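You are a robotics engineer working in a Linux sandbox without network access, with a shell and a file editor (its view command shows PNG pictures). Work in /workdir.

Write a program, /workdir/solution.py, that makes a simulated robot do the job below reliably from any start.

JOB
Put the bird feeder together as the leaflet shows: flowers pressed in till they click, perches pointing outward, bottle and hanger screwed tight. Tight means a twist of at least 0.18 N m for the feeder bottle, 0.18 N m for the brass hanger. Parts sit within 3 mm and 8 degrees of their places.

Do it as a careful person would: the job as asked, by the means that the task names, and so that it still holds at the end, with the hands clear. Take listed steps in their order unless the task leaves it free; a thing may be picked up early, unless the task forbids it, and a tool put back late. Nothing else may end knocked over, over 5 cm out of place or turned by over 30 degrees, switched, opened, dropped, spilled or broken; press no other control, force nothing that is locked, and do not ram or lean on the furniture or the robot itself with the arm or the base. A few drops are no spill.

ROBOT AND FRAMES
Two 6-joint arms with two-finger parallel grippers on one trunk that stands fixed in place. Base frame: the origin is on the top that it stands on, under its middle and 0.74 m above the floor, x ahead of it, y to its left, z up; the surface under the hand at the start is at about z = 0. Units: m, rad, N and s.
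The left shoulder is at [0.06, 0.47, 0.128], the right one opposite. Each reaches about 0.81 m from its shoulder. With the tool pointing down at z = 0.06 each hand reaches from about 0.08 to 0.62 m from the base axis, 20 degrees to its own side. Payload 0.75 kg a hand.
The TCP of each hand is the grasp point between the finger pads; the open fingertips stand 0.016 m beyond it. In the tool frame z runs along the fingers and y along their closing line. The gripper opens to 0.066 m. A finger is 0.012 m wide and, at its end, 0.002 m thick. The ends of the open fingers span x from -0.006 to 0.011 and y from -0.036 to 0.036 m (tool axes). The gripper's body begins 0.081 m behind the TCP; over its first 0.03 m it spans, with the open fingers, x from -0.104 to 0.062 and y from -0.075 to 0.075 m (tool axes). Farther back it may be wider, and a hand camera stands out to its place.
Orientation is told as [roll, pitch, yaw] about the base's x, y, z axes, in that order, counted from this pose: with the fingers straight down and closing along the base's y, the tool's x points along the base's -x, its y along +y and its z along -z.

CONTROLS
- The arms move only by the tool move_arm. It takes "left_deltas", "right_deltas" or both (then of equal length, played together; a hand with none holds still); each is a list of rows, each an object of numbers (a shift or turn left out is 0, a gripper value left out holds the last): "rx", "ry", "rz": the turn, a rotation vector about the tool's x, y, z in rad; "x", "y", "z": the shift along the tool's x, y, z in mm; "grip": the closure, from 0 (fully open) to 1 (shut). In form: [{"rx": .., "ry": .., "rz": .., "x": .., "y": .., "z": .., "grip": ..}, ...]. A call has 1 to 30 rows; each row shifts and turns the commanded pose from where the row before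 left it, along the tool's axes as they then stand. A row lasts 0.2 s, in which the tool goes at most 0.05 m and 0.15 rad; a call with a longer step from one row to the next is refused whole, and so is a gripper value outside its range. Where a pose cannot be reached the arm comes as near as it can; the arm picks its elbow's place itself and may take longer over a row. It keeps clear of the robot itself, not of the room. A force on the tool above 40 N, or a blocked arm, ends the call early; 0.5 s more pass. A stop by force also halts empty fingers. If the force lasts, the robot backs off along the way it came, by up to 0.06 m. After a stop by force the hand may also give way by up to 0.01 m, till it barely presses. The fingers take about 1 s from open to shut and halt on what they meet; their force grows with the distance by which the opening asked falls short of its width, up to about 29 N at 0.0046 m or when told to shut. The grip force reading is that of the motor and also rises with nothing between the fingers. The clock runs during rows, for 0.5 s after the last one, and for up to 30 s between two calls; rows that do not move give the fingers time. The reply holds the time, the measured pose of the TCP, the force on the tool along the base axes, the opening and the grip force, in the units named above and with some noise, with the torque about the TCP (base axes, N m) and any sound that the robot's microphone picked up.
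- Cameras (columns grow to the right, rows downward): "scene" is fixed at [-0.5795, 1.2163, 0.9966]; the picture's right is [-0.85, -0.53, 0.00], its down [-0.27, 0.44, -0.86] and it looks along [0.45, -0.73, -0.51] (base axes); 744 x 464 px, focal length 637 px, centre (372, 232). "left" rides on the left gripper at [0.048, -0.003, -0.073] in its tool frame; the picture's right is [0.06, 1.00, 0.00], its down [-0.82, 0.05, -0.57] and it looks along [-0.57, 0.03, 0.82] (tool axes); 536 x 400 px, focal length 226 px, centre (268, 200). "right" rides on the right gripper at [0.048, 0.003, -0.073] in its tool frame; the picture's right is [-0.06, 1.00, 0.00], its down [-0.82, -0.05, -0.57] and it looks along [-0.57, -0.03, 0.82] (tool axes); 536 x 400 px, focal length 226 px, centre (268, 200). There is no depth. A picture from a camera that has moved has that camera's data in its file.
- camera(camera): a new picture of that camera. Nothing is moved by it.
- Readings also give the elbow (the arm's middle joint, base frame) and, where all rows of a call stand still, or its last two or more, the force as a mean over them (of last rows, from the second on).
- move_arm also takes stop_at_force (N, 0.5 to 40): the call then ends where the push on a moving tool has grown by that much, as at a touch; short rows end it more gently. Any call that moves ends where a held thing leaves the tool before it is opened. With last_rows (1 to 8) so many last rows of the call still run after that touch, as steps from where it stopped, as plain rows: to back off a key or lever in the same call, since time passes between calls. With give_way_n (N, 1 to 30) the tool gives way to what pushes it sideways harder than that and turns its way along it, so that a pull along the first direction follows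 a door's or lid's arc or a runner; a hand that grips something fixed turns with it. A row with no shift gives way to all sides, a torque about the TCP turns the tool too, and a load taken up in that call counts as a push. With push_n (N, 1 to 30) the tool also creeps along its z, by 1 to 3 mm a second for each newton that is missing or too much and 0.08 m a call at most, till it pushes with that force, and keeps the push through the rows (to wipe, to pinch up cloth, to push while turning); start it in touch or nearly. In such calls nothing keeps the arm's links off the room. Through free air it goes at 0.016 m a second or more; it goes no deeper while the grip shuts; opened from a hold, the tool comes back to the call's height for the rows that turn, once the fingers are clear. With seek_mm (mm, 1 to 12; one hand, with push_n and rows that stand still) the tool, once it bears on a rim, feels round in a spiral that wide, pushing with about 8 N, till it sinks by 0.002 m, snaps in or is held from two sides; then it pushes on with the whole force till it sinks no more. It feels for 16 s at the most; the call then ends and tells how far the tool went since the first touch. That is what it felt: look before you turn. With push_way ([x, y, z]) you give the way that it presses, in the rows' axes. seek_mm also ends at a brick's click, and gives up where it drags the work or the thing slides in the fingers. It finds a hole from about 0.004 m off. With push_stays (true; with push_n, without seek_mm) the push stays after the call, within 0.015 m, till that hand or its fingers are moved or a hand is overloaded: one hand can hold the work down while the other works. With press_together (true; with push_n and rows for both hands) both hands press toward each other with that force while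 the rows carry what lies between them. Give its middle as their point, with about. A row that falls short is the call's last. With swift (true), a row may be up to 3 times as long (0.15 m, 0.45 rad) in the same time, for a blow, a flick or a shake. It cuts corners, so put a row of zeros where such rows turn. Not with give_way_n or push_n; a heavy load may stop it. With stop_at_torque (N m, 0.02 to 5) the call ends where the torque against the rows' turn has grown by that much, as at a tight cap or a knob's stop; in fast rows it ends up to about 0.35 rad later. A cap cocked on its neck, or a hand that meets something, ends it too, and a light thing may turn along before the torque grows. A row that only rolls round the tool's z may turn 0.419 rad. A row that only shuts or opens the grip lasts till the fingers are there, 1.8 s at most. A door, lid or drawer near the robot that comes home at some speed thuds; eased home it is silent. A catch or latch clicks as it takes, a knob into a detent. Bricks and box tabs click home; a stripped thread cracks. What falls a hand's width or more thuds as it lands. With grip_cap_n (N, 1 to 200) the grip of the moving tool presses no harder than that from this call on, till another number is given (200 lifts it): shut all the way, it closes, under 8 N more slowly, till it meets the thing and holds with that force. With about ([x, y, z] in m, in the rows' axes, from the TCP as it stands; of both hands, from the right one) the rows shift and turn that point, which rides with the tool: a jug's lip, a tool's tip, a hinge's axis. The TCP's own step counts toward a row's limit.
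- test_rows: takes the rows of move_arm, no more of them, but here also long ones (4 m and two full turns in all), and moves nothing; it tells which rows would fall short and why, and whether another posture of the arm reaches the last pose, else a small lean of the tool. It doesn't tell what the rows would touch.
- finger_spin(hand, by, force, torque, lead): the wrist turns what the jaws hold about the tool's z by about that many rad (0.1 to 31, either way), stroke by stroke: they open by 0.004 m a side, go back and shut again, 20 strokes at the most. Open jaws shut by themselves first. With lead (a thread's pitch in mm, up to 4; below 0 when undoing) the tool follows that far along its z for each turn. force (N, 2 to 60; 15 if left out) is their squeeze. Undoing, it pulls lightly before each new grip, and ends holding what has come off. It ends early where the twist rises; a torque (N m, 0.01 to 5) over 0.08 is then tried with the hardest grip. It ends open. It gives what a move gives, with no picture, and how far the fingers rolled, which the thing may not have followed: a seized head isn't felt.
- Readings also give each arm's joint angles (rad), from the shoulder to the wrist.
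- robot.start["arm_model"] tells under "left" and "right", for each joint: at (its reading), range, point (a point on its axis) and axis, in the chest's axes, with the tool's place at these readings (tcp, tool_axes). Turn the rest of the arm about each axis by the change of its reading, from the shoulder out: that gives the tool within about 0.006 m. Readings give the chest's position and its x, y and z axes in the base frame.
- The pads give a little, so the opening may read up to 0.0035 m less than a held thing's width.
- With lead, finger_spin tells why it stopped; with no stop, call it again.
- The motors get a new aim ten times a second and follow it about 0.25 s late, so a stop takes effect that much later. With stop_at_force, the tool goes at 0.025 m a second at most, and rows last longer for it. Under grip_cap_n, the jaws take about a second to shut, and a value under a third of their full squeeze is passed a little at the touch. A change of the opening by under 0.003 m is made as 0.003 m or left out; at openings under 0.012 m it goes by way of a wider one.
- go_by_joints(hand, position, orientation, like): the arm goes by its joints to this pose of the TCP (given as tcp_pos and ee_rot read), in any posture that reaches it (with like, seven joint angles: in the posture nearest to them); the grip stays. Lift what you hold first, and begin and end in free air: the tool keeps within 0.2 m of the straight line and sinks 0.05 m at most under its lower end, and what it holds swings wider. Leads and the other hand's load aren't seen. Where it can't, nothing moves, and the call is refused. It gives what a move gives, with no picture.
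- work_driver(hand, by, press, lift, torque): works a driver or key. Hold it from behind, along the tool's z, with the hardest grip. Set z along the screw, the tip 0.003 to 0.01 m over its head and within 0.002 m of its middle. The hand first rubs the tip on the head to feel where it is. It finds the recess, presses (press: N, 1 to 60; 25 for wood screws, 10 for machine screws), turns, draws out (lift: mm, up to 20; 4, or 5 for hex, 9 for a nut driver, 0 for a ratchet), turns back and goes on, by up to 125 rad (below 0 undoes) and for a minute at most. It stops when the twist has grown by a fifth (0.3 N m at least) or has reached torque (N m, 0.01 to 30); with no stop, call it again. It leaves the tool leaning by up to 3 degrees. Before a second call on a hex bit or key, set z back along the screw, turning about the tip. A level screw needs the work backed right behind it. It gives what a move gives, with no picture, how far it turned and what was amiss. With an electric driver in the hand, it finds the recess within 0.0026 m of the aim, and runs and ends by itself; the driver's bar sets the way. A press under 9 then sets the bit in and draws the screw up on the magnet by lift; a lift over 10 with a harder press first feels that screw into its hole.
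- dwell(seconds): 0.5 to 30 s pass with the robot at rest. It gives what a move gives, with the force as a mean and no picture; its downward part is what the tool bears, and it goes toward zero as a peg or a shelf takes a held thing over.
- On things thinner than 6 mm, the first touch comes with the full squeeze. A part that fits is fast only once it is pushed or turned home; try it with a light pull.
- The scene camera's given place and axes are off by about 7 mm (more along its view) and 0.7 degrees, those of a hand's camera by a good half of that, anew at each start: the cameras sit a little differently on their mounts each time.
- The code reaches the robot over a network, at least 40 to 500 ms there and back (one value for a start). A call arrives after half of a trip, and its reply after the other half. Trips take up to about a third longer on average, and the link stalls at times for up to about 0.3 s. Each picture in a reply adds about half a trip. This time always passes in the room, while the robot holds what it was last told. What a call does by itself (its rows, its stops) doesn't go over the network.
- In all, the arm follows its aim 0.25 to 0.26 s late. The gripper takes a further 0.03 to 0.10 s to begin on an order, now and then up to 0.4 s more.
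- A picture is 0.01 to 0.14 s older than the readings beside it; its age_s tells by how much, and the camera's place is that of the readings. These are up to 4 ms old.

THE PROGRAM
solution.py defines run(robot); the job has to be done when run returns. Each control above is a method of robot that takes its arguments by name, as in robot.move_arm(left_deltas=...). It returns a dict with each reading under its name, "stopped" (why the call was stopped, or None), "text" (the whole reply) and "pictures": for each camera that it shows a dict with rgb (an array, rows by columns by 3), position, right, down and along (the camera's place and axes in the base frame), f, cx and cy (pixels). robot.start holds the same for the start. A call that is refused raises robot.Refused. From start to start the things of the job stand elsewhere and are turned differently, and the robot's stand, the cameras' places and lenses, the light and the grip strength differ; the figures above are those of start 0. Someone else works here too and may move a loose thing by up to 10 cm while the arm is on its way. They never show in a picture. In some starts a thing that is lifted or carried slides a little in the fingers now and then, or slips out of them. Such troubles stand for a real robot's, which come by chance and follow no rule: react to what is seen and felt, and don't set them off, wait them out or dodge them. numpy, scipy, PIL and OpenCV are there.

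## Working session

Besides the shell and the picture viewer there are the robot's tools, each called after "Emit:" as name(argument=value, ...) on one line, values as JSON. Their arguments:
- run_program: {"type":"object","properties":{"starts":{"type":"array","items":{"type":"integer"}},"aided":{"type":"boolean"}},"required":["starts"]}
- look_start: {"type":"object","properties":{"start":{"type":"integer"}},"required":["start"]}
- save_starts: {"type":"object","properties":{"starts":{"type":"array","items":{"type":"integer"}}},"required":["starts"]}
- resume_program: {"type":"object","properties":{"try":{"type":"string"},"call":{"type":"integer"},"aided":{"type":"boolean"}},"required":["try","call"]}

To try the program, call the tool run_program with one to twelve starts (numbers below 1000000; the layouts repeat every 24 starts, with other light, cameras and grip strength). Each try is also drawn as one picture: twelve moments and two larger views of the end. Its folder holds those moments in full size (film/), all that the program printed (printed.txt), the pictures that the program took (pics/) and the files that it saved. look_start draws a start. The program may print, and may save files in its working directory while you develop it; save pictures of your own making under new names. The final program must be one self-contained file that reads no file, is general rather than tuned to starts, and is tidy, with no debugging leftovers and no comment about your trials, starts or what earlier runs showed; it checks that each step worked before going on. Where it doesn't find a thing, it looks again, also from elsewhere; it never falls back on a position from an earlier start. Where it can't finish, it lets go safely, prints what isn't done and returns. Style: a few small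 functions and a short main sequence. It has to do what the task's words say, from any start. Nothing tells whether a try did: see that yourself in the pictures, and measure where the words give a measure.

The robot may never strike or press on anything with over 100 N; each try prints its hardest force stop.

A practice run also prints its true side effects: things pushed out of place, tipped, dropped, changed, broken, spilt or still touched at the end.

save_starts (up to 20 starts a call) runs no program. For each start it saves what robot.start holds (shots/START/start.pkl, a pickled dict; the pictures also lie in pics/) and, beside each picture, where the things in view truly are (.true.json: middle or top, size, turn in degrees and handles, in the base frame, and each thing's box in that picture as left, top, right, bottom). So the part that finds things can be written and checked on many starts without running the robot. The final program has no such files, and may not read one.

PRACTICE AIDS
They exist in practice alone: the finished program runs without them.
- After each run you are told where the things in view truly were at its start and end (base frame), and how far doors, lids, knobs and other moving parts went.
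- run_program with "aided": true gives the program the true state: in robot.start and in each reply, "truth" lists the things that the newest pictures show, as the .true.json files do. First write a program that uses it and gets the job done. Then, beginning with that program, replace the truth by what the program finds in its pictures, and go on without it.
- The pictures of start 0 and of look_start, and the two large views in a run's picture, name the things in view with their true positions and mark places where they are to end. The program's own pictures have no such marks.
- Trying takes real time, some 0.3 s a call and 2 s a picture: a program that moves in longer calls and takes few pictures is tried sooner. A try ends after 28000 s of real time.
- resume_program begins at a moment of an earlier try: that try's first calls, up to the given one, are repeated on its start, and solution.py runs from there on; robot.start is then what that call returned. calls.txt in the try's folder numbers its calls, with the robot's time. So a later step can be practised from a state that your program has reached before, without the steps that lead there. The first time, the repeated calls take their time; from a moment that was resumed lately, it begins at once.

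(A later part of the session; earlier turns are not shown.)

```bash
cd /workdir; cat src/c_vision.py src/d_parts.py src/e_world.py
```

```text
# ---------------------------------------------------------------- pictures

# Each colour is judged from log(red / green), log(blue / green) and brightness,
# after the picture is balanced so that the table top has a fixed colour.
TABLE = np.array([130, 162, 126], np.float32)
COLOURS = {
    "table": lambda r, b, v: ramp(abs(r + 0.21), 0.14, 0.08) * ramp(abs(b + 0.24), 0.14, 0.08),
    "red": lambda r, b, v: ramp(r, 0.2, 0.5) * ramp(b, -0.5, -0.3),
    "yellow": lambda r, b, v: (ramp(b + np.maximum(r, 0), -0.42, -0.7) * ramp(r, 0.7, 0.5)
                               * ramp(r, -0.3, -0.15)),
    "maroon": lambda r, b, v: ramp(r, 0.25, 0.5) * ramp(b, -0.9, -0.4),
    "brass": lambda r, b, v: ramp(b, -0.4, -0.7) * ramp(r, -0.2, 0),
    "black": lambda r, b, v: (ramp(v, 0.75, 0.5) * ramp(r - 0.35 * v, -0.36, -0.24)
                              * ramp(r, 0.45, 0.25) * ramp(b, -0.4, -0.2)),
    "white": lambda r, b, v: ramp(v, 0.3, 0.5) * ramp(r + b, -0.35, -0.15) * ramp(r, 0.3, 0.15),
    "green": lambda r, b, v: ramp(r, -0.28, -0.45),
    "wood": lambda r, b, v: (ramp(r, -0.08, 0.1) * ramp(r, 0.6, 0.45) * ramp(b, -0.95, -0.7)
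                             * ramp(b, -0.1, -0.2)),
    "dark": lambda r, b, v: ramp(v, 0.75, 0.25),
    "brightness": lambda r, b, v: v,
    "bottle": lambda r, b, v: np.maximum(ramp(b, -0.2, -0.09) * ramp(v, 0.45, 0.65),
                                         ramp(r, -0.15, -0.03) * ramp(b, -0.4, -0.25)),
}


def camera_pose(data):
    axes = Rotation.from_matrix(np.c_[data["right"], data["down"], data["along"]])
    return pose(data["position"], axes.as_rotvec())


def sample(image, pixels):
    pixels = pixels.astype(np.float32)
    return cv2.remap(image, pixels[..., 0], pixels[..., 1], cv2.INTER_LINEAR,
                     borderMode=cv2.BORDER_REPLICATE)


class Tones:
    def __init__(self, rgb, balance):
        self.rgb, self.balance = rgb, balance


@functools.lru_cache(16)
def colour_map(tones, name):
    r, g, b = cv2.split(cv2.GaussianBlur(np.float32(tones.rgb), (0, 0), 0.7) * tones.balance + 6)
    return COLOURS[name](np.log(r / g), np.log(b / g), np.maximum(np.maximum(r, g), b) / 168)


class Picture:
    """A hand camera's picture, with a mask of what must not be looked at."""

    def __init__(self, arm, data):
        self.arm, self.f = arm, data["f"]
        self.middle = np.array([data["cx"], data["cy"]]) - 0.5
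        self.reading = arm.joints_read(camera_pose(data) @ inv(arm.given_mount))
        self.opening = arm.opening
        self.rgb = np.ascontiguousarray(data["rgb"], np.uint8)
        self.size = self.rgb.shape[:2]
        some = self.rgb[::4, ::4].reshape(-1, 3)
        r, g, b = some.T
        top = some[(g > 1.08 * r) & (g > 1.03 * b) & (r > 0.6 * g) & (g > 60)]
        if len(top) > 300:
            arm.balance = np.float32(TABLE / np.median(top, axis=0))
        self.colour = functools.partial(colour_map, Tones(self.rgb, arm.balance))
        self.place()

    def place(self):
        """Work out the camera's pose with the arm's present calibration."""
        self.tool = self.arm.forward(self.reading + self.arm.offset)
        self.eye = self.tool @ self.arm.mount
        self.view = inv(self.eye)
        self.hidden = np.ones(self.size, np.uint8)
        self.hidden[2:-2, 2:-2] = 0
        fingers = finger(1, self.opening) + finger(-1, self.opening)
        self.hidden = self.without([(fingers, self.tool)]).hidden

    def project(self, points, T=np.eye(4)):
        p = apply(self.view @ T, points)
        return p[..., :2] / np.maximum(p[..., 2:], 0.001) * self.f + self.middle, p[..., 2]

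    def on_level(self, pixel, height):
        ray = self.eye[:3, :3] @ np.r_[(pixel - self.middle) / self.f, 1]
        return self.eye[:3, 3] + ray * (height - self.eye[2, 3]) / min(ray[2], -0.01)

    def silhouette(self, pieces, T):
        mask = np.zeros(self.size, np.uint8)
        for piece in pieces:
            pixels, depth = self.project(piece, T)
            if depth.min() > 0.005:
                hull = cv2.convexHull((16 * pixels).astype(np.int32))
                cv2.fillConvexPoly(mask, hull, 1, shift=4)
        return mask

    def without(self, bodies):
        """The same picture with some (pieces, pose) bodies masked out."""
        other = copy.copy(self)
        for pieces, T in bodies:
            other.hidden = other.hidden | cv2.dilate(self.silhouette(pieces, T), np.ones((5, 5)))
        return other

    def rim(self, corners, T):
        """Points along a convex figure's outline, and their outward normals in the picture."""
        pixels, depth = self.project(corners, T)
        if depth.min() < 0.01:
            return np.zeros((0, 3)), np.zeros((0, 2))
        i = cv2.convexHull(pixels.astype(np.float32), returnPoints=False).ravel()
        j = np.roll(i, -1)
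        sides = pixels[j] - pixels[i]
        lengths = norm(sides, axis=1) + 1e-9
        ends = np.cumsum(lengths)
        n = int(np.clip(ends[-1] / 2.5, 4, 400))
        along = (np.arange(n) + 0.5) * ends[-1] / n
        k = np.searchsorted(ends, along)
        i, j, t = i[k], j[k], 1 - (ends[k] - along) / lengths[k]
        t = t * depth[i] / (t * depth[i] + (1 - t) * depth[j])
        return (corners[i] + t[:, None] * (corners[j] - corners[i]),
                sides[k, ::-1] * (1, -1) / lengths[k, None])

    def shows(self, pixels):
        return sample(self.hidden, pixels[:, None])[:, 0] == 0

    def expected_edges(self, kind, T):
        """The outline and the marks of a part, as (colour, points, normals)."""
        points, normals = map(np.vstack, zip(*[self.rim(piece, T) for piece in kind.pieces]))
        if len(points):
            beside = self.project(points, T)[0] + 2 * normals
            free = sample(self.silhouette(kind.pieces, T), beside[:, None])[:, 0] == 0
            yield kind.colour, points[free], normals[free]
        eye = apply(inv(T), self.eye[:3, 3])
        for colour, corners in kind.marks:
            sight = eye - corners.mean(0)
            if sight[2] > 0.35 * norm(sight):
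                yield (colour, *self.rim(corners, T))

    def find_edges(self, colour, pixels, normals, reach):
        """Where a colour ends along each normal, and how clearly."""
        steps = np.arange(-reach - 2, reach + 2.1)
        c = sample(self.colour(colour), pixels[:, None] + steps[:, None] * normals[:, None])
        fall = (c[:, :-4] + c[:, 1:-3] - c[:, 3:-1] - c[:, 4:]) / 2
        best = np.argmax(fall * (1 - 0.4 * (steps[2:-2] / reach) ** 2), axis=1)
        edges = pixels + steps[best + 2, None] * normals
        for _ in range(2):
            across = np.arange(-2.25, 2.3, 0.5)[:, None] * normals[:, None]
            c = sample(self.rgb, edges[:, None] + across).astype(float)
            inner, outer = c[:, :2].mean(1, keepdims=True), c[:, -2:].mean(1, keepdims=True)
            share = ((c - outer) * (inner - outer)).sum(2) / (((inner - outer) ** 2).sum(2) + 1)
            edges = edges + (np.clip(share, 0, 1).sum(1, keepdims=True) / 2 - 2.5) * normals
        clear = ramp(fall[np.arange(len(best)), best], 0.15, 0.5)
        return edges, clear * self.shows(edges + 2 * normals)

    def match(self, kind, T, reach):
        """Points on a part's edges, their normals, where they show and how clearly."""
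        found = [(np.zeros((0, 3)), np.zeros((0, 2)), np.zeros((0, 2)), np.zeros(0))]
        for colour, points, normals in self.expected_edges(kind, T):
            pixels = self.project(points, T)[0]
            seen = self.shows(pixels + 2 * normals) if len(points) else np.zeros(0, bool)
            if seen.any():
                found.append((apply(T, points[seen]), normals[seen],
                              *self.find_edges(colour, pixels[seen], normals[seen], reach)))
        return found


class Fit:
    """A part's pose fitted to the edges in a picture.

    The pose may leave its first guess by about `spread` (shifts, then turns) in `frame`.
    `riders` are (kind, pose on the part) of other parts on top of it, lowest first; they hide
    some of its edges, and those that sit on it without play add their own.
    """

    def __init__(self, picture, kind, guess, spread, reach=8, frame=None, riders=()):
        frame = pose(apply(guess, kind.centre)) if frame is None else frame
        local, spread, change = inv(frame) @ guess, np.array(spread), np.zeros(6)
        self.picture, self.T = picture, guess
        layers = []
        for rider, seat in riders[::-1]:
            layers += [(picture, rider, seat)] if rider.firm else []
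            picture = picture.without([(rider.pieces, guess @ seat)])
        layers.append((picture, kind, np.eye(4)))
        for reach in [r for r in (24, 18, 12, 8, 5, 3, 3, 3) if r <= reach]:
            found = [edges for layer, each, seat in layers
                     for edges in layer.match(each, self.T @ seat, reach)]
            points, normals, edges, clear = map(np.concatenate, zip(*found))
            points = apply(inv(self.T), points)
            for _ in range(3):
                pixels, depth = picture.project(points, self.T)
                error = ((edges - pixels) * normals).sum(1)
                slope = np.c_[picture.f * normals, -((pixels - picture.middle) * normals).sum(1)]
                slope = slope / depth[:, None] @ (picture.view @ frame)[:3, :3]
                lever = apply(inv(frame) @ self.T, points) - change[:3]
                J = np.c_[slope, np.cross(lever, slope)]
                tolerance = np.maximum(max(reach / 2.5, 1.2), 0.5 * MM * picture.f / depth)
                weight = clear / (1 + (error / tolerance) ** 2) ** 2
                self.information = J.T @ (J * weight[:, None])
                stiff = reach / spread ** 2
                change += np.linalg.solve(self.information + np.diag(stiff),
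                                          J.T @ (weight * error) - stiff * change)
                self.T = frame @ pose(change[:3], change[3:]) @ local
        self.support = weight.sum()
        self.quality = self.support / (len(weight) + 5)


# ---------------------------------------------------------------- the parts

UPRIGHT, ON_SIDE = np.eye(4), turned(Y, 90 * DEG)
PAD = np.array([3, 0, 12]) * MM         # where the fingers bear on a part, in the tool's axes
ROUND = 99                              # how often a round part repeats in a full turn
GAP = 6 * MM                            # room beside each finger before it closes


class Grasp:
    """A pose of the tool in a part's axes, with how unwelcome it is and if it serves to fit it."""

    def __init__(self, T, width, cost, fits):
        self.T, self.width, self.cost, self.fits = T, width, cost, fits
        self.opening = min(width + 2 * GAP, WIDEST)


def grasps(height, width, leans, spins=(0,), cost=0, fits=True, shift=(0, 0, 0), axis=UPRIGHT):
    """Grasps across an axis: from the top, or leaning about the closing line (mm, degrees)."""
    return [Grasp(axis @ pose(height * MM * Z, spin * Z) @ turned(Y, lean * DEG) @ DOWN
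                  @ pose(np.array(shift) * MM - PAD), width * MM, cost, fits)
            for spin in spins for lean in leans]


class Kind:
    """A kind of part: its looks, the ways it lies or may be put down, and its grasps."""

    def __init__(self, name, count, colour, pieces, grasps, marks=(), rests=(UPRIGHT,),
                 stands=(UPRIGHT,), repeats=ROUND, brightness=(0, 9), squeeze=200, firm=False):
        self.name, self.count, self.colour, self.brightness = name, count, colour, brightness
        self.pieces, self.marks, self.repeats, self.firm = pieces, marks, repeats, firm
        self.rests, self.stands, self.grasps, self.squeeze = rests, stands, grasps, squeeze
        self.spins = turned(Z, around(24 if repeats == ROUND else 1))
        self.corners = np.vstack(pieces)
        self.centre = (self.corners.min(0) + self.corners.max(0)) / 2
        self.radius = norm(self.corners - self.centre, axis=1).max()
        self.skin = skin(pieces, self.radius / 5)

    def headings(self, rest, n):
        """The part lying like this, at those of n turns about the vertical that differ."""
        different = n // self.repeats if abs(rest[2, 2]) > 0.99 else n
        return turned(Z, around(n)[:max(different, 1)]) @ rest

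    def grounded(self, T, place=None):
        """The pose let down onto the table, with the part's centre over a place if given."""
        shift = np.zeros(T.shape[:-2] + (3,))
        shift[..., 2] = -apply(T, self.corners)[..., 2].min(-1)
        if place is not None:
            shift[..., :2] = place[:2] - apply(T, self.centre)[..., :2]
        return pose(shift) @ T


def resting(up):
    """The turn that brings a direction of a part to the top."""
    axis = np.cross(up, Z)
    return turned(axis / norm(axis), np.arccos(up[2] / norm(up)))


def copies(poses, *pieces):
    return [apply(T, piece) for T in poses for piece in pieces]


PORTS = turned(Z, around(4)) @ pose(50 * MM * X)
SOCKETS = turned(Z, around(4)) @ pose(80 * MM * X)
FLIPS, CROSSWISE = around(2), around(2) + 90 * DEG
ON_AXIS, SHALLOW = (3, 0, 0), (0, 0, -3)

DISH = Kind(
    "dish", 1, "red",
    [lathe((65, 0), (70, 11.5), (70, 20.3), (65.8, 25), n=72), lathe((15, 25), (15, 42), (13, 44))]
    + copies(PORTS, lathe((9, 25), (9, 35.5)))
    + copies(SOCKETS, box((-20, 9), (-9, 9), (5.7, 24.6))),
    grasps(37, 31, range(-45, 46, 15), around(4))
    + grasps(37, 31, (-15, 0, 15), around(4) + 45 * DEG),
    [("dark", mark) for mark in [lathe((10.55, 44))] + copies(PORTS, lathe((4.22, 34.1)))
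     + copies(SOCKETS, box((-4.25, 4.25), (-4.25, 4.25), (23,)))], repeats=4)
FLOWER = Kind(
    "flower", 4, "yellow",
    [lathe((13.95, 16.6), (13.95, 25)), lathe((8.45, 9.3), (8.45, 16.6)),
     lathe((2.7, 0), (3.9, 1.2), (3.9, 9.3), n=12)],
    grasps(21, 27, range(-45, 46, 15)) + grasps(21, 27, (-30, 0, 30), cost=2, shift=SHALLOW)
    + grasps(21, 27, (-90, -65, 65, 90), cost=1, fits=False)
    + grasps(16, 27, (-135, -130, 130, 135), cost=1, fits=False),
    [("maroon", lathe((3.45, 25)))],
    [UPRIGHT, turned(Y, 57 * DEG), ON_SIDE, turned(Y, 180 * DEG)],
    [UPRIGHT, turned(Y, 85 * DEG)], brightness=(0.93, 9), firm=True)
PERCH = Kind(
    "perch", 4, "black",
    [box((-7.7, 7.7), (-7.7, 7.7), (13, 28.7)), box((-4, 4), (-4, 4), (0.5, 13)),
     box((7, 34), (-2.35, 2.35), (16.3, 20.5)),
     apply(pose((0.0342, 0, 0.0182), 90 * DEG * X), lathe((2.8, -22), (2.8, 22), n=12))],
    grasps(21, 15.6, [*range(-135, 46, 15), 135]) + grasps(21, 15.6, range(-45, 136, 15), [np.pi])
    + grasps(24.5, 15.6, (-30, 0, 30), FLIPS, 2)
    + grasps(27, 15.6, (-55, -45, 45, 55), CROSSWISE, 2, shift=SHALLOW)
    + grasps(33, 5.6, (-20, 0, 20), CROSSWISE, 1, False, axis=pose(18.2 * MM * Z) @ ON_SIDE),
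    rests=[turned(Y, 26 * DEG), UPRIGHT, resting(X), resting((0.33, 0.94, 0)),
           resting((0.33, -0.94, 0)), turned(Y, 166 * DEG)],
    stands=[turned(Y, 26 * DEG), resting(X)], repeats=1)
SEAL = Kind(
    "seal", 1, "white", ring((24, 0), (24, 8.5), (17.5, 8.5), (16.5, 7.5), (16.5, 0)),
< truncated lines 301-325 >
...ps
    "spot", 1, "red", [box((-1, 1), (-1, 1), (0, 1))], grasps(4.4, 0, range(-40, 41, 20)))
LOOSE = [BOTTLE, MOAT, SEAL, FLOWER, HANGER, PERCH]


# ---------------------------------------------------------------- what is on the table

ON_TABLE = (4 * MM, 4 * MM, 1.5 * MM, 2 * DEG, 2 * DEG, 8 * DEG)
STANDING = (6 * MM, 6 * MM, 1 * MM, 0.5 * DEG, 0.5 * DEG, 8 * DEG)
ANYWHERE = (10 * MM, 10 * MM, 10 * MM, 5 * DEG, 5 * DEG, 8 * DEG)
SITE_RADIUS = 0.125                     # the room that the finished feeder needs
POST = lathe((40, 0), (40, 600))
ROBOT = [lathe((55, 0), (55, 45))] + copies(
    pose([(0.06, 0.47, 0), (0.06, -0.47, 0)]), lathe((108, 0), (108, 22)),
    lathe((70, 0), (70, 170)), box((-210, 0), (-75, 75), (0, 75)))
WRIST = [box((-22, 22), (-77, 77), (-108, -60)), box((-38, 63), (-22, 22), (-110, -72)),
         apply(pose((-0.097, 0, -0.089), 25 * DEG * Y), box((0, 60), (-27, 27), (-33, 0))),
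         lathe((42, -240), (42, -100), n=8)]


@functools.lru_cache(None)
def hand_points(opening_mm):
    """Points on the hand's surface in the tool's axes; the first 16 are the blades' corners."""
    (blade, root), (blade2, root2) = (finger(side, opening_mm * MM) for side in (1, -1))
    tips = skin([blade, blade2], 4 * MM)
    return np.vstack([blade, blade2, tips[tips[:, 2] > 0],
                      skin([blade, blade2, root, root2], 13 * MM), skin(WRIST, 22 * MM)])


class Relief:
    """The height of everything on the table, on a millimetre grid, widened by a margin."""
    CORNER = np.array([-0.25, -0.85])

    def __init__(self, pieces, margin_mm):
        heights = np.zeros((1700, 1200), np.float32)
        for piece in sorted(pieces, key=lambda piece: piece[:, 2].max()):
            cells = np.round((piece[:, :2] - self.CORNER) / MM).astype(np.int32)
            cv2.fillConvexPoly(heights, cv2.convexHull(cells), float(piece[:, 2].max()))
        size = (2 * margin_mm + 1,) * 2
        self.heights = cv2.dilate(heights, cv2.getStructuringElement(cv2.MORPH_ELLIPSE, size))

    def cells(self, points):
        cells = ((points[..., :2] - self.CORNER) / MM + 0.5).astype(int)
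        return cells[..., 1].clip(0, 1699), cells[..., 0].clip(0, 1199)

    def under(self, points):
        return self.heights[self.cells(points)]

    def room(self, points):
        """Level distances of points from the nearest thing."""
        free = (self.heights == 0).astype(np.uint8)
        return cv2.distanceTransform(free, cv2.DIST_L2, 5)[self.cells(points)] * MM

    def clearance(self, points):
        return (points[..., 2] - self.under(points)).min(-1)

    def arm_clearance(self, arm, q, points):
        """How far the forearm and some points that ride with the tool stay above things.

        The farther a point is from the fingertips, the more headroom it is given.
        """
        elbow, wrist, tool = (arm.base @ T for T in chain(q))
        forearm = np.linspace(elbow[..., :3, 3], wrist[..., :3, 3], 9, axis=-2)[..., 3:, :]
        forearm = np.concatenate([forearm + 0.03 * (side - Z) for side in (X, -X, Y, -Y)], -2)
        riding = apply(tool, points) - np.outer(0.06 * np.maximum(0.01 - points[:, 2], 0), Z)
        return np.minimum(self.clearance(riding), self.clearance(forearm))


class Part:
    """A part's pose, with the support of the edges that gave it (0: a mere guess)."""

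    def __init__(self, kind, T, support=0):
        self.kind, self.T, self.support = kind, T, support
        self.votes = 0      # how much the colours in all pictures speak for it

    @property
    def place(self):
        return apply(self.T, self.kind.centre)

    @property
    def body(self):
        return self.kind.pieces, self.T


def colour_within(picture, kind, T):
    """How well each pixel where a part should show has the part's colour."""
    return picture.colour(kind.colour)[picture.silhouette(kind.pieces, T) > picture.hidden]


def merit(fit, kind):
    """How strongly colour and edges speak for a fit; 0 if they do not."""
    colour = colour_within(fit.picture, kind, fit.T)
    if fit.quality < 0.42 or not len(colour) or colour.mean() < 1 - 0.7 * fit.quality:
        return 0
    return max((colour - 0.4).sum() * fit.quality, 0)


def slide_onto(picture, kind, T, votes):
    """Shift a pose level with the table to where its silhouette collects the most votes."""
    mask = picture.silhouette(kind.pieces, T)
    x, y, w, h = cv2.boundingRect(mask)
    if min(w, h) < 3:
        return 0, T
    slack = int(0.5 * max(w, h))
    window = cv2.getRectSubPix(votes, (w + 2 * slack, h + 2 * slack),
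                               (x + (w - 1) / 2, y + (h - 1) / 2))
    scores = cv2.matchTemplate(window, mask[y:y + h, x:x + w].astype(np.float32), cv2.TM_CCORR)
    _, score, _, best = cv2.minMaxLoc(scores)
    centre = apply(T, kind.centre)
    pixel = picture.project(centre)[0] + best - slack
    return score, pose(picture.on_level(pixel, centre[2]) - centre) @ T


def recognise(picture, kind, place, floors=(0,), spread=ON_TABLE, likely=None):
    """The best fit of a part that lies near a place; a likely pose is given a head start."""
    votes = (2 * picture.colour(kind.colour) - 1) * (picture.hidden == 0)
    guesses = []
    for floor in floors:
        for rest in kind.rests:
            poses = raised(kind.grounded(kind.headings(rest, 48 if kind is DISH else 24), place), floor)
            slid = [slide_onto(picture, kind, T, votes) for T in poses]
            guesses += sorted(slid, key=lambda guess: -guess[0])[:2]
    guesses = [T for score, T in sorted(guesses, key=lambda guess: -guess[0])[:5] if score > 0]
    if likely is not None and norm(apply(likely, kind.centre) - place) < kind.radius:
        guesses.append(likely)
    fits = []
    for T in guesses:
        size = kind.radius * picture.f / picture.project(kind.centre, T)[1]
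        fit = Fit(picture, kind, T, spread, max(size / 4, 5))
        fit.merit = merit(fit, kind) * (1.12 if T is likely else 1)
        fits += [fit] if fit.merit else []
    return max(fits, key=lambda fit: fit.merit, default=None)


def blobs(picture, kind):
    """Places on the table where a patch of a part's colour and rough size shows."""
    mask = ((picture.colour(kind.colour) > 0.5) > picture.hidden).astype(np.uint8)
    mask = cv2.morphologyEx(mask, cv2.MORPH_CLOSE, np.ones((3, 3)))
    n, labels, stats, middles = cv2.connectedComponentsWithStats(mask)
    for label in range(1, n):
        place = picture.on_level(middles[label], 0.015)
        scale = picture.project(place)[1] / picture.f / kind.radius
        if (0.2 < stats[label, cv2.CC_STAT_AREA] * scale ** 2 < 9
                and 0 < place[0] < 0.75 and abs(place[1]) < 0.68):
            brightness = np.median(picture.colour("brightness")[labels == label])
            if kind.brightness[0] < brightness < kind.brightness[1]:
                yield place


def find_holders(pictures):
    """The wooden boards, from a map of the table pieced together from pictures."""
    x, y = np.meshgrid(np.arange(0, 0.65, 0.003), np.arange(-0.65, 0.65, 0.003))
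    points = np.dstack([x, y, np.full(x.shape, 0.017)])
    votes = np.zeros(x.shape)
    for picture in pictures:
        pixels = picture.project(points)[0]
        votes += (sample(picture.colour("wood"), pixels) - 0.4) * (sample(picture.hidden, pixels) == 0)
    wood = cv2.morphologyEx((votes > 0).astype(np.uint8), cv2.MORPH_CLOSE, np.ones((5, 5)))
    n, labels = cv2.connectedComponents(cv2.morphologyEx(wood, cv2.MORPH_OPEN, np.ones((11, 11))))
    for label in range(1, n):
        frame = cv2.minAreaRect(points[labels == label][:, :2].astype(np.float32))
        if 0.07 < min(frame[1]) and max(frame[1]) < 0.25:
            yield np.array([(x, y, z) for x, y in cv2.boxPoints(frame) for z in (0, 0.018)])


def find_leaflet(pictures):
    """The leaflet, which leans back from its lower edge, as a row of boxes."""
    x, y, yaw = np.mgrid[0.35:0.8:0.01, -0.4:0.4:0.02, -0.5:0.51:0.07].reshape(3, -1)
    poses = pose(np.c_[x, y, 0 * x], np.outer(yaw, Z))
    across = np.linspace(-0.2, 0.2, 7)
    sheet = [(0.45 * up, side, 0.89 * up) for up in (0.008, 0.025, 0.06) for side in across]
    beside = [(-gap, side, 0) for gap in (0.008, 0.025) for side in across]
    beside += [(0.45 * up, side, 0.89 * up) for up in (0.008, 0.025, 0.06) for side in (-0.225, 0.225)]
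    signs = np.r_[np.ones(len(sheet)), -np.ones(len(beside))]
    votes = np.zeros(len(poses))
    for picture in pictures:
        paper = (picture.colour("white") - picture.colour("table") + 1) * (picture.hidden == 0)
        paper = paper + picture.hidden - 1
        votes += sample(paper, picture.project(np.array(sheet + beside), poses)[0]) @ signs
    steps = [box((x - 15, 215), (-225, 225), (0, min(2 * x + 30, 280))) for x in range(0, 140, 15)]
    return copies([poses[votes.argmax()]], *steps)


class World:
    """The two arms and all that is known of the table."""

    def __init__(self, robot):
        self.robot = robot
        self.arms = [Arm(robot, "left"), Arm(robot, "right")]
        self.arms[0].other, self.arms[1].other = self.arms[::-1]
        self.holders, self.leaflet = [], []
        self.dish = None
        self.site = None    # where the feeder is to be built
        self.loose = []     # parts on the table or in a hand
        self.fitted = []    # (kind, pose on the dish) of the parts that are in their places
        self.slack = None   # the kind of a fitted part that is not screwed tight yet
        self.setbacks = 0   # in the present step; each one makes the hands look from elsewhere

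    def feeder(self):
        """The parts that are on the dish."""
        return [Part(kind, self.dish.T @ T) for kind, T in self.fitted]

    def relief(self, margin_mm, *leave_out, post=True):
        parts = list(self.loose)
        if self.dish and self.dish not in leave_out:
            parts += [self.dish] + self.feeder()
        pieces = ROBOT + [POST] * post + self.holders + self.leaflet
        for part in parts:
            if part not in leave_out:
                pieces += copies([part.T], *part.kind.pieces)
        return Relief(pieces, margin_mm)

    def lacks(self, kind):
        """How many parts of a kind the feeder still lacks."""
        return kind.count - [fitted for fitted, _ in self.fitted].count(kind)

    def see_dish(self, picture):
        """Fit the dish and what is on it where it is thought to be, or else wherever it shows."""
        def refined(T):
            level = pose(T[:3, 3] * (1, 1, 0), np.arctan2(T[1, 0], T[0, 0]) * Z)
            reach = 24 if picture.eye[2, 3] < 0.16 else 12
            return Fit(picture, DISH, level, STANDING, reach, riders=self.fitted)

        picture = picture.without([part.body for part in self.loose])
        turns = [0] if self.lacks(BOTTLE) else np.arange(-30, 46, 15) * DEG   # screwing may turn it
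        fits = [refined(self.dish.T @ turned(Z, turn)) for turn in turns if self.dish]
        if all(fit.quality < 0.35 for fit in fits):
            rough = [recognise(picture, DISH, place, spread=ANYWHERE) for place in blobs(picture, DISH)]
            fits += [refined(fit.T @ quarter) if self.dish else fit
                     for fit in rough if fit for quarter in turned(Z, around(4))]
        fits = [fit for fit in fits if fit.quality > 0.3 and fit.support > 60]
        return max(fits, key=lambda fit: fit.support, default=None)

    def track(self, picture, part):
        """Check a loose part against a picture: True if seen, False if gone, None if unclear."""
        kind = part.kind
        pixels, depth = picture.project(kind.skin, part.T)
        if depth.min() < 0.02 or picture.shows(pixels).mean() < 0.45:
            return None
        fit = Fit(picture, kind, part.T, ON_TABLE, max(0.007 * picture.f / depth.mean(), 5))
        if merit(fit, kind):
            if fit.support > 0.7 * part.support:
                part.T, part.support = fit.T, fit.support
            return True
        return False if colour_within(picture, kind, part.T).mean() < 0.45 else None

    def search(self, picture, kind, likely):
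        """Fits of the parts of a kind that show in a picture and are not known yet."""
        known = self.loose + self.feeder() + ([self.dish] if kind is BOTTLE else [])
        fixed = ROBOT + [POST] + self.leaflet
        picture = picture.without([part.body for part in known] + [(fixed, UPRIGHT)])
        relief = Relief(self.holders + copies([self.dish.T], DISH.pieces[0]), 5)
        for place in blobs(picture, kind):
            floors = {0, float(relief.under(place))}
            for _ in range(kind.count):
                fit = recognise(picture, kind, place, floors, likely=likely)
                if not fit or fit.support < 15:
                    break
                yield fit
                picture = picture.without([(kind.pieces, fit.T)])

    def update(self, pictures, sought=None):
        """Bring the loose parts up to date with some pictures; gives the newly found ones."""
        held = [arm.held.part for arm in self.arms if arm.held]
        for picture in pictures:
            self.loose = [part for part in self.loose
                          if part in held or self.track(picture, part) is not False]
        known = list(self.loose)
        for kind in filter(self.lacks, LOOSE):
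            # From above, a perch looks the same upside down, so its known pose is preferred.
            likely = sought.T if sought and sought.kind is kind is PERCH else None
            fits = [fit for picture in pictures for fit in self.search(picture, kind, likely)]
            found = [Part(kind, fit.T, fit.support) for fit in sorted(fits, key=lambda fit: -fit.merit)]
            parts = [part for part in self.loose if part.kind is kind]
            for picture, part in itertools.product(pictures, parts + found):
                colour = colour_within(picture, kind, part.T)
                part.votes += (colour - 0.4).sum() / (len(colour) + 200)
            for new in found:
                rivals = [part for part in parts + found if norm(part.place - new.place) < kind.radius]
                if not any(part in parts or 0.65 * part.votes > abs(new.votes) for part in rivals):
                    parts.append(new)
            parts.sort(key=lambda part: (part not in held, -part.votes))
            self.loose = [part for part in self.loose if part.kind is not kind]
            self.loose += parts[:self.lacks(kind)]
        return [part for part in self.loose if part not in known]

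    def renew(self, picture, part):
        """Forget a loose part and find it afresh in a picture; None if it does not show."""
        self.loose = [other for other in self.loose if other is not part]
        found = [new for new in self.update([picture], part) if new.kind is part.kind]
        return min(found, key=lambda new: norm(new.place - part.place), default=None)
```

```bash
cd /workdir; cat src/f_look.py src/g_plan.py
```

```text
# ---------------------------------------------------------------- moving about and looking

SWEEP_SHIFTS = (0, 0.04, -0.04, 0.02)


def riding_points(arm):
    """Points on the hand and on what it holds, in the tool's axes."""
    points = hand_points(round(arm.opening / MM))
    if arm.held:
        points = np.vstack([points, apply(arm.held.T, arm.held.part.kind.skin)])
    return points


def route(arm, relief, goal):
    """Joint path to a pose: up, across as low as is clear, and down."""
    start, points, routes = arm.tool, riding_points(arm), []
    for level in min(start[2, 3], goal[2, 3]) + np.arange(0, 0.4, 0.02):
        legs = []
        for T in (start, goal):
            rise = max(level - T[2, 3], 0)
            lifts = np.linspace(0, rise, int(rise / 0.025 + 1.99))
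            q = arm.inverse(pose(np.outer(lifts, Z)) @ T)[0]
            legs.append(q.clip(LOWEST + arm.offset - 0.03, HIGHEST + arm.offset + 0.03))
        n = int(np.abs(legs[1][-1] - legs[0][-1]).max() / 0.03) + 2
        across = np.linspace(legs[0][-1], legs[1][-1], n)
        clearance = relief.arm_clearance(arm, across, points).min()
        pace = 3 if arm.held else 4
        routes.append((min(clearance, 0.02), -level,
                       np.vstack([legs[0][1:], across[pace:-1:pace], legs[1][::-1]])))
        if clearance > 0.02:
            break
    return max(routes, key=lambda route: route[:2])[2]


def travel(world, arm, goal):
    """Take a hand to a pose in free air; an idle other hand in its way goes home first."""
    other = arm.other
    if not other.held and other.miss(other.home) > 0.05:
        go(world, other, other.home)
    go(world, arm, goal)


def go(world, arm, goal):
    relief = world.relief(10, arm.held and arm.held.part, post=False)
    for lift in (0.01, 0.03, 0.03):
        if not arm.aim_known:
            arm.jump(arm.inverse(raised(arm.tool, lift))[0])
        arm.trim *= 0.5
        path = route(arm, relief, goal)
        if arm.follow(path) and arm.miss(arm.forward(path[-1])) < 0.02:
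            return
        arm.aim_known = False
    raise Setback(f"the {arm.name} arm is blocked on its way")


def viewpoints(world, arm, point, distance, headroom):
    """Free tool poses from which a point shows ahead of the fingers, with their joint angles."""
    leans = pose(turn=[(0, 0, 0)] + [(lean * np.cos(a), lean * np.sin(a), 0)
                                     for lean in (15 * DEG, 30 * DEG, 45 * DEG) for a in around(8)])
    turns = (leans[:, None] @ turned(Z, around(16)) @ DOWN).reshape(-1, 4, 4)
    sight = np.array([-np.sin(16 * DEG), 0, np.cos(16 * DEG)])
    poses = pose(point) @ turns @ pose(-arm.mount[:3, 3] - distance * sight)
    q, room = arm.inverse(poses)
    slant = np.arccos(np.clip(-turns[:, 2, :3] @ sight, -1, 1))
    free = (room > 0.1) & (slant < 45 * DEG) & (np.abs(q[:, 3]) < 1.3)
    free[free] = world.relief(20).arm_clearance(arm, q[free], hand_points(66)) > headroom
    return poses[free], q[free], slant[free]


def look_at(world, point, distance, nth=0, arms=None):
    """A picture of a point, from the best place or from the nth of some other good ones."""
    choices = []
    for farther in (0, 0.05, 0.12):
        for arm in arms or [arm for arm in world.arms if not arm.held]:
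            for T, q, slant in zip(*viewpoints(world, arm, point, distance + farther, 0.03)):
                choices.append((3 * slant + 0.15 * np.abs(q - arm.q).sum() + 20 * farther, arm, T))
    if not choices:
        raise Setback("there is no place to look from")
    choices.sort(key=lambda choice: choice[0])
    _, arm, T = choices[(11 * nth + 7 * world.setbacks) % len(choices)]
    arm.grip(WIDEST)
    travel(world, arm, T)
    return arm.picture()


def sweep(world, shift=0.0):
    """Pictures of the whole table from above."""
    pictures = []
    for arm in world.arms:
        arm.grip(WIDEST)
        side = np.sign(arm.base[1, 3]) * (0.25 + shift)
        for x, pitch in ((0.06, 0), (0.19, 0), (0.32, 0), (0.4, 8), (0.42, 24)):
            travel(world, arm, pose((x + shift, side, 0.31), -pitch * DEG * Y) @ DOWN)
            pictures.append(arm.picture())
    return pictures


def calibrate(world, pictures):
    """Find joint offsets and camera mounts that make pictures agree on the dish; gives those."""
    def assume(x):
        for arm, values in zip(world.arms, x[:24].reshape(2, 12)):
            arm.offset, arm.mount = values[:6], arm.given_mount @ pose(values[6:9], values[9:])
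        world.dish.T = pose(x[24:27], x[27] * Z)

    def errors(x, sightings):
        assume(x)
        rows = []
        for arm, reading, seen, weights in sightings:
            miss = inv(arm.forward(reading + arm.offset) @ arm.mount @ seen) @ world.dish.T
            row = weights @ np.r_[miss[:3, 3], rotvec(miss)]
            rows.append(row / (1 + row @ row / 25) ** 0.25)
        return np.concatenate(rows + [x / usual])

    usual = np.r_[([0.012, 0.008, 0.008, 0.05, 0.015, 0.07] + [0.003] * 3 + [0.005] * 3) * 2,
                  10, 10, 0.0005, 100]
    blur = np.diag([0.15 * MM] * 3 + [0.0015] * 3) ** 2
    x = np.r_[np.zeros(24), world.dish.T[:3, 3], np.arctan2(*world.dish.T[1::-1, 0])]
    for reach in (24, 12, 8):
        sightings = []
        for picture in pictures:
            fit = Fit(picture, DISH, world.dish.T, ANYWHERE, reach, world.dish.T)
            if fit.quality > 0.45 and fit.support > 80:
                doubt = 0.3 * inv(fit.information + np.eye(6)) + blur
                sightings.append((picture.arm, picture.reading, picture.view @ fit.T,
                                  np.linalg.cholesky(inv(doubt)).T))
        x = least_squares(errors, x, args=(sightings,), x_scale=0.01, max_nfev=15).x
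        assume(x)
        for picture in pictures:
            picture.place()
    fits = [Fit(picture, DISH, world.dish.T, ANYWHERE, 8, world.dish.T) for picture in pictures]
    return [fit.picture for fit in fits
            if fit.quality > 0.45 and norm((fit.T - world.dish.T)[:3, 3]) < 4 * MM]


def dish_views(world, arm, n):
    """Pictures of the dish from postures that differ as much as they can."""
    poses, q, _ = map(np.concatenate, zip(*[
        viewpoints(world, arm, world.dish.place, distance, 0.08) for distance in (0.2, 0.25, 0.3)]))
    chosen = [np.argmin(norm(q - np.median(q, axis=0), axis=1))]
    while len(chosen) < n:
        chosen.append(norm((q[:, None] - q[chosen]) * (2, 1, 1, 1, 1.5, 0.5), axis=2).min(1).argmax())
    for i in sorted(chosen, key=lambda i: q[i, 5]):
        travel(world, arm, poses[i])
        yield arm.picture()


def survey(world):
    """Find the dish, calibrate both arms on it, and find all else."""
    world.dish = None
    pictures = sweep(world, SWEEP_SHIFTS[world.setbacks % len(SWEEP_SHIFTS)])
    fits = list(filter(None, [world.see_dish(picture) for picture in pictures]))
    if not fits:
        raise Setback("the dish is not to be seen")
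    world.dish = Part(DISH, max(fits, key=lambda fit: fit.support).T)
    world.leaflet = find_leaflet(pictures)
    calibrate(world, pictures)
    views = [view for arm in world.arms for view in dish_views(world, arm, 7)]
    if len(set(views) - set(calibrate(world, pictures + views))) > 2:
        raise Setback("the pictures do not agree on where the dish is")
    world.leaflet = find_leaflet(pictures + views)
    world.holders = list(find_holders(pictures + views))
    world.update(pictures + views)


def find_dish(world):
    """Look for the dish where it was last seen, then from farther off, then everywhere."""
    def pictures():
        for nth, distance in enumerate((0.22, 0.3, 0.3)):
            yield look_at(world, world.dish.place, distance, nth)
        yield from sweep(world)

    for picture in pictures():
        if fit := world.see_dish(picture):
            world.dish.T = fit.T
            return picture
    raise Setback("the dish is not to be seen")


def inspect(world, part):
    """Find a loose part anew from close by; None if it is no longer near its place."""
    for nth, farther in enumerate((0, 0.12, 0)):
        place = part.place
        picture = look_at(world, place, 0.13 + 1.5 * part.kind.radius + farther, nth)
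        part = world.renew(picture, part) or part
        if part in world.loose and not farther and norm(part.place - place) < 0.04:
            break
    return part if part in world.loose else None


def find(world, kind):
    """The loose part of a kind to take next, just seen from close by.

    Parts next to the dish come first, then those that lie awkwardly, while most seats are free.
    """
    for shift in SWEEP_SHIFTS:
        for _ in range(kind.count + 1):
            parts = [part for part in world.loose if part.kind is kind]
            if parts:
                part = min(parts, key=lambda part: (
                    norm(part.place - world.dish.place) > SITE_RADIUS,
                    min(effort(world, part, part.T[None]).min(), 9) - 2 * (tilt(part.T) > 1)))
                if part := inspect(world, part):
                    return part
        find_dish(world)
        world.update(sweep(world, shift))
    raise Trouble(f"no {kind.name} is to be found")


# ---------------------------------------------------------------- planning

BACKED_OFF = pose(-0.04 * Z)            # the hand comes and leaves along its fingers
SIGHT = np.array([-0.47, 0, 0.88])      # from the camera to the fingertips, in the tool's axes
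REGRASP = 3.0                           # the cost of putting a part down on its way


def effort(world, part, poses):
    """How awkward it is to hold a part at some poses, by [pose, spin, arm, grasp]."""
    choices = part.kind.grasps
    tools = (poses[:, None] @ part.kind.spins)[:, :, None] @ np.array([g.T for g in choices])
    i, s, k = np.nonzero((tilt(tools) > 118 * DEG) & (np.abs(tools[..., 2, 1]) < 0.45))
    costs, tools = np.full(tools.shape[:2] + (2, len(choices)), np.inf), tools[i, s, k]
    openings = np.array([round(grasp.opening / MM) for grasp in choices])[k]
    basic = (np.array([grasp.cost for grasp in choices])[k] + (np.pi - tilt(tools)) ** 2
             + np.arccos(np.clip(-tools[:, 2, :3] @ SIGHT, -1, 1)) ** 2 + 6 * tools[:, 2, 1] ** 2)
    tight, loose = world.relief(2, part), world.relief(7, part)
    for (j, arm), opening in itertools.product(enumerate(world.arms), set(openings)):
        for n in np.array_split(np.flatnonzero(openings == opening), len(tools) // 400 + 1):
            q, room = arm.inverse(np.array([tools[n], tools[n] @ BACKED_OFF, raised(tools[n], 0.03)]))
            within = room.min(0) > 0.04
            n, q, room = n[within], q[:2, within], room.min(0)[within]
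            if len(n):
                hits, cramped = (relief.arm_clearance(arm, q, hand_points(opening)).min(0) < -1.5 * MM
                                 for relief in (tight, loose))
                cost = basic[n] + ramp(room, 0.35, 0) + 1.5 * cramped + 0.2 * q[0, :, 3] ** 2
                costs[i[n], s[n], j, k[n]] = np.where(hits, np.inf, cost)
    return costs


def table_grid(step):
    x, y = np.mgrid[0.1:0.5:step, -0.5:0.51:step].reshape(2, -1)
    return np.c_[x, y, 0 * x]


def reaches(world, places):
    """Level distances of places from the two shoulders."""
    return np.array([norm((places - arm.base[:3, 3])[..., :2], axis=-1) for arm in world.arms])


def put_downs(world, part, stands):
    """Poses on free spots all over the table."""
    kind, grid, poses = part.kind, table_grid(0.015), []
    grid = grid[reaches(world, grid).min(0) < 0.52]
    room = np.minimum(world.relief(0, part).room(grid), norm(grid - world.site, axis=1) - SITE_RADIUS)
    for stand in stands:
        footing = norm(((kind.corners - kind.centre) @ stand[:3, :3].T)[:, :2], axis=1).max()
        spots = grid[room >= min(footing + 0.025, np.sort(room)[-60])]
        chosen = [spots[norm(spots - part.place, axis=1).argmin()]]
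        while len(chosen) < 24:
            chosen.append(spots[norm(spots[:, None] - chosen, axis=2).min(1).argmax()])
        poses += [kind.grounded(kind.headings(stand, 12), spot) for spot in chosen]
    return np.concatenate(poses)


def plan(world, part, goals, fitting):
    """The next move that brings a part toward one of some goal poses.

    Gives the arm, the grasp, the pose to bring it to and the number of that goal, or None
    where the part first has to be put down and gripped anew.
    """
    def carrying(poses):
        return 1.5 * norm(poses[:, :3, 3] - part.place, axis=1)[:, None, None, None]

    kind = part.kind
    takes = effort(world, part, part.T[None])[0]
    take = takes.min(0)
    unfit = [0 if grasp.fits or not fitting else np.inf for grasp in kind.grasps]
    poses, costs = goals, 2 * effort(world, part, goals) + unfit + carrying(goals)
    if take.min() < np.inf and (take + costs).min() > take.min() + costs.min() + REGRASP:
        stops = put_downs(world, part, kind.stands)
        there = effort(world, part, stops) + carrying(stops)
        onward = costs.min((0, 1))
        for _ in range(2):
            through = there + REGRASP + (there + onward).min((1, 2, 3), keepdims=True)
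            onward = np.minimum(onward, through.min((0, 1)))
        poses, costs = np.concatenate([goals, stops]), np.concatenate([costs, through])
    if (take + costs).min() == np.inf:
        raise Blocked(f"there is no way to move the {kind.name}")
    i, s, j, k = np.unravel_index((take + costs).argmin(), costs.shape)
    part.T = part.T @ kind.spins[takes[:, j, k].argmin()]
    return world.arms[j], kind.grasps[k], poses[i] @ kind.spins[s], i if i < len(goals) else None


def choose_site(world):
    """A place where both arms can work on the feeder, and the parts that lie in the way."""
    sites = table_grid(0.01)
    sites = sites[sites[:, 0] > 0.195]
    far = reaches(world, sites)
    room = Relief(ROBOT + world.holders + world.leaflet, 0).room(sites)
    cost = (100 * np.maximum(far.min(0) - 0.49, 0) + 30 * np.maximum(far.max(0) - 0.515, 0)
            + 300 * np.maximum(0.105 - room, 0) + 10 * np.maximum(0.23 - sites[:, 0], 0))
    overlaps = np.array([norm((sites[:, None] - apply(part.T, part.kind.skin))[..., :2], axis=-1)
                         .min(1) < SITE_RADIUS for part in world.loose]).reshape(-1, len(sites))
    best = np.argmin(cost + overlaps.sum(0))
    return sites[best], [part for part, overlap in zip(world.loose, overlaps[:, best]) if overlap]
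```

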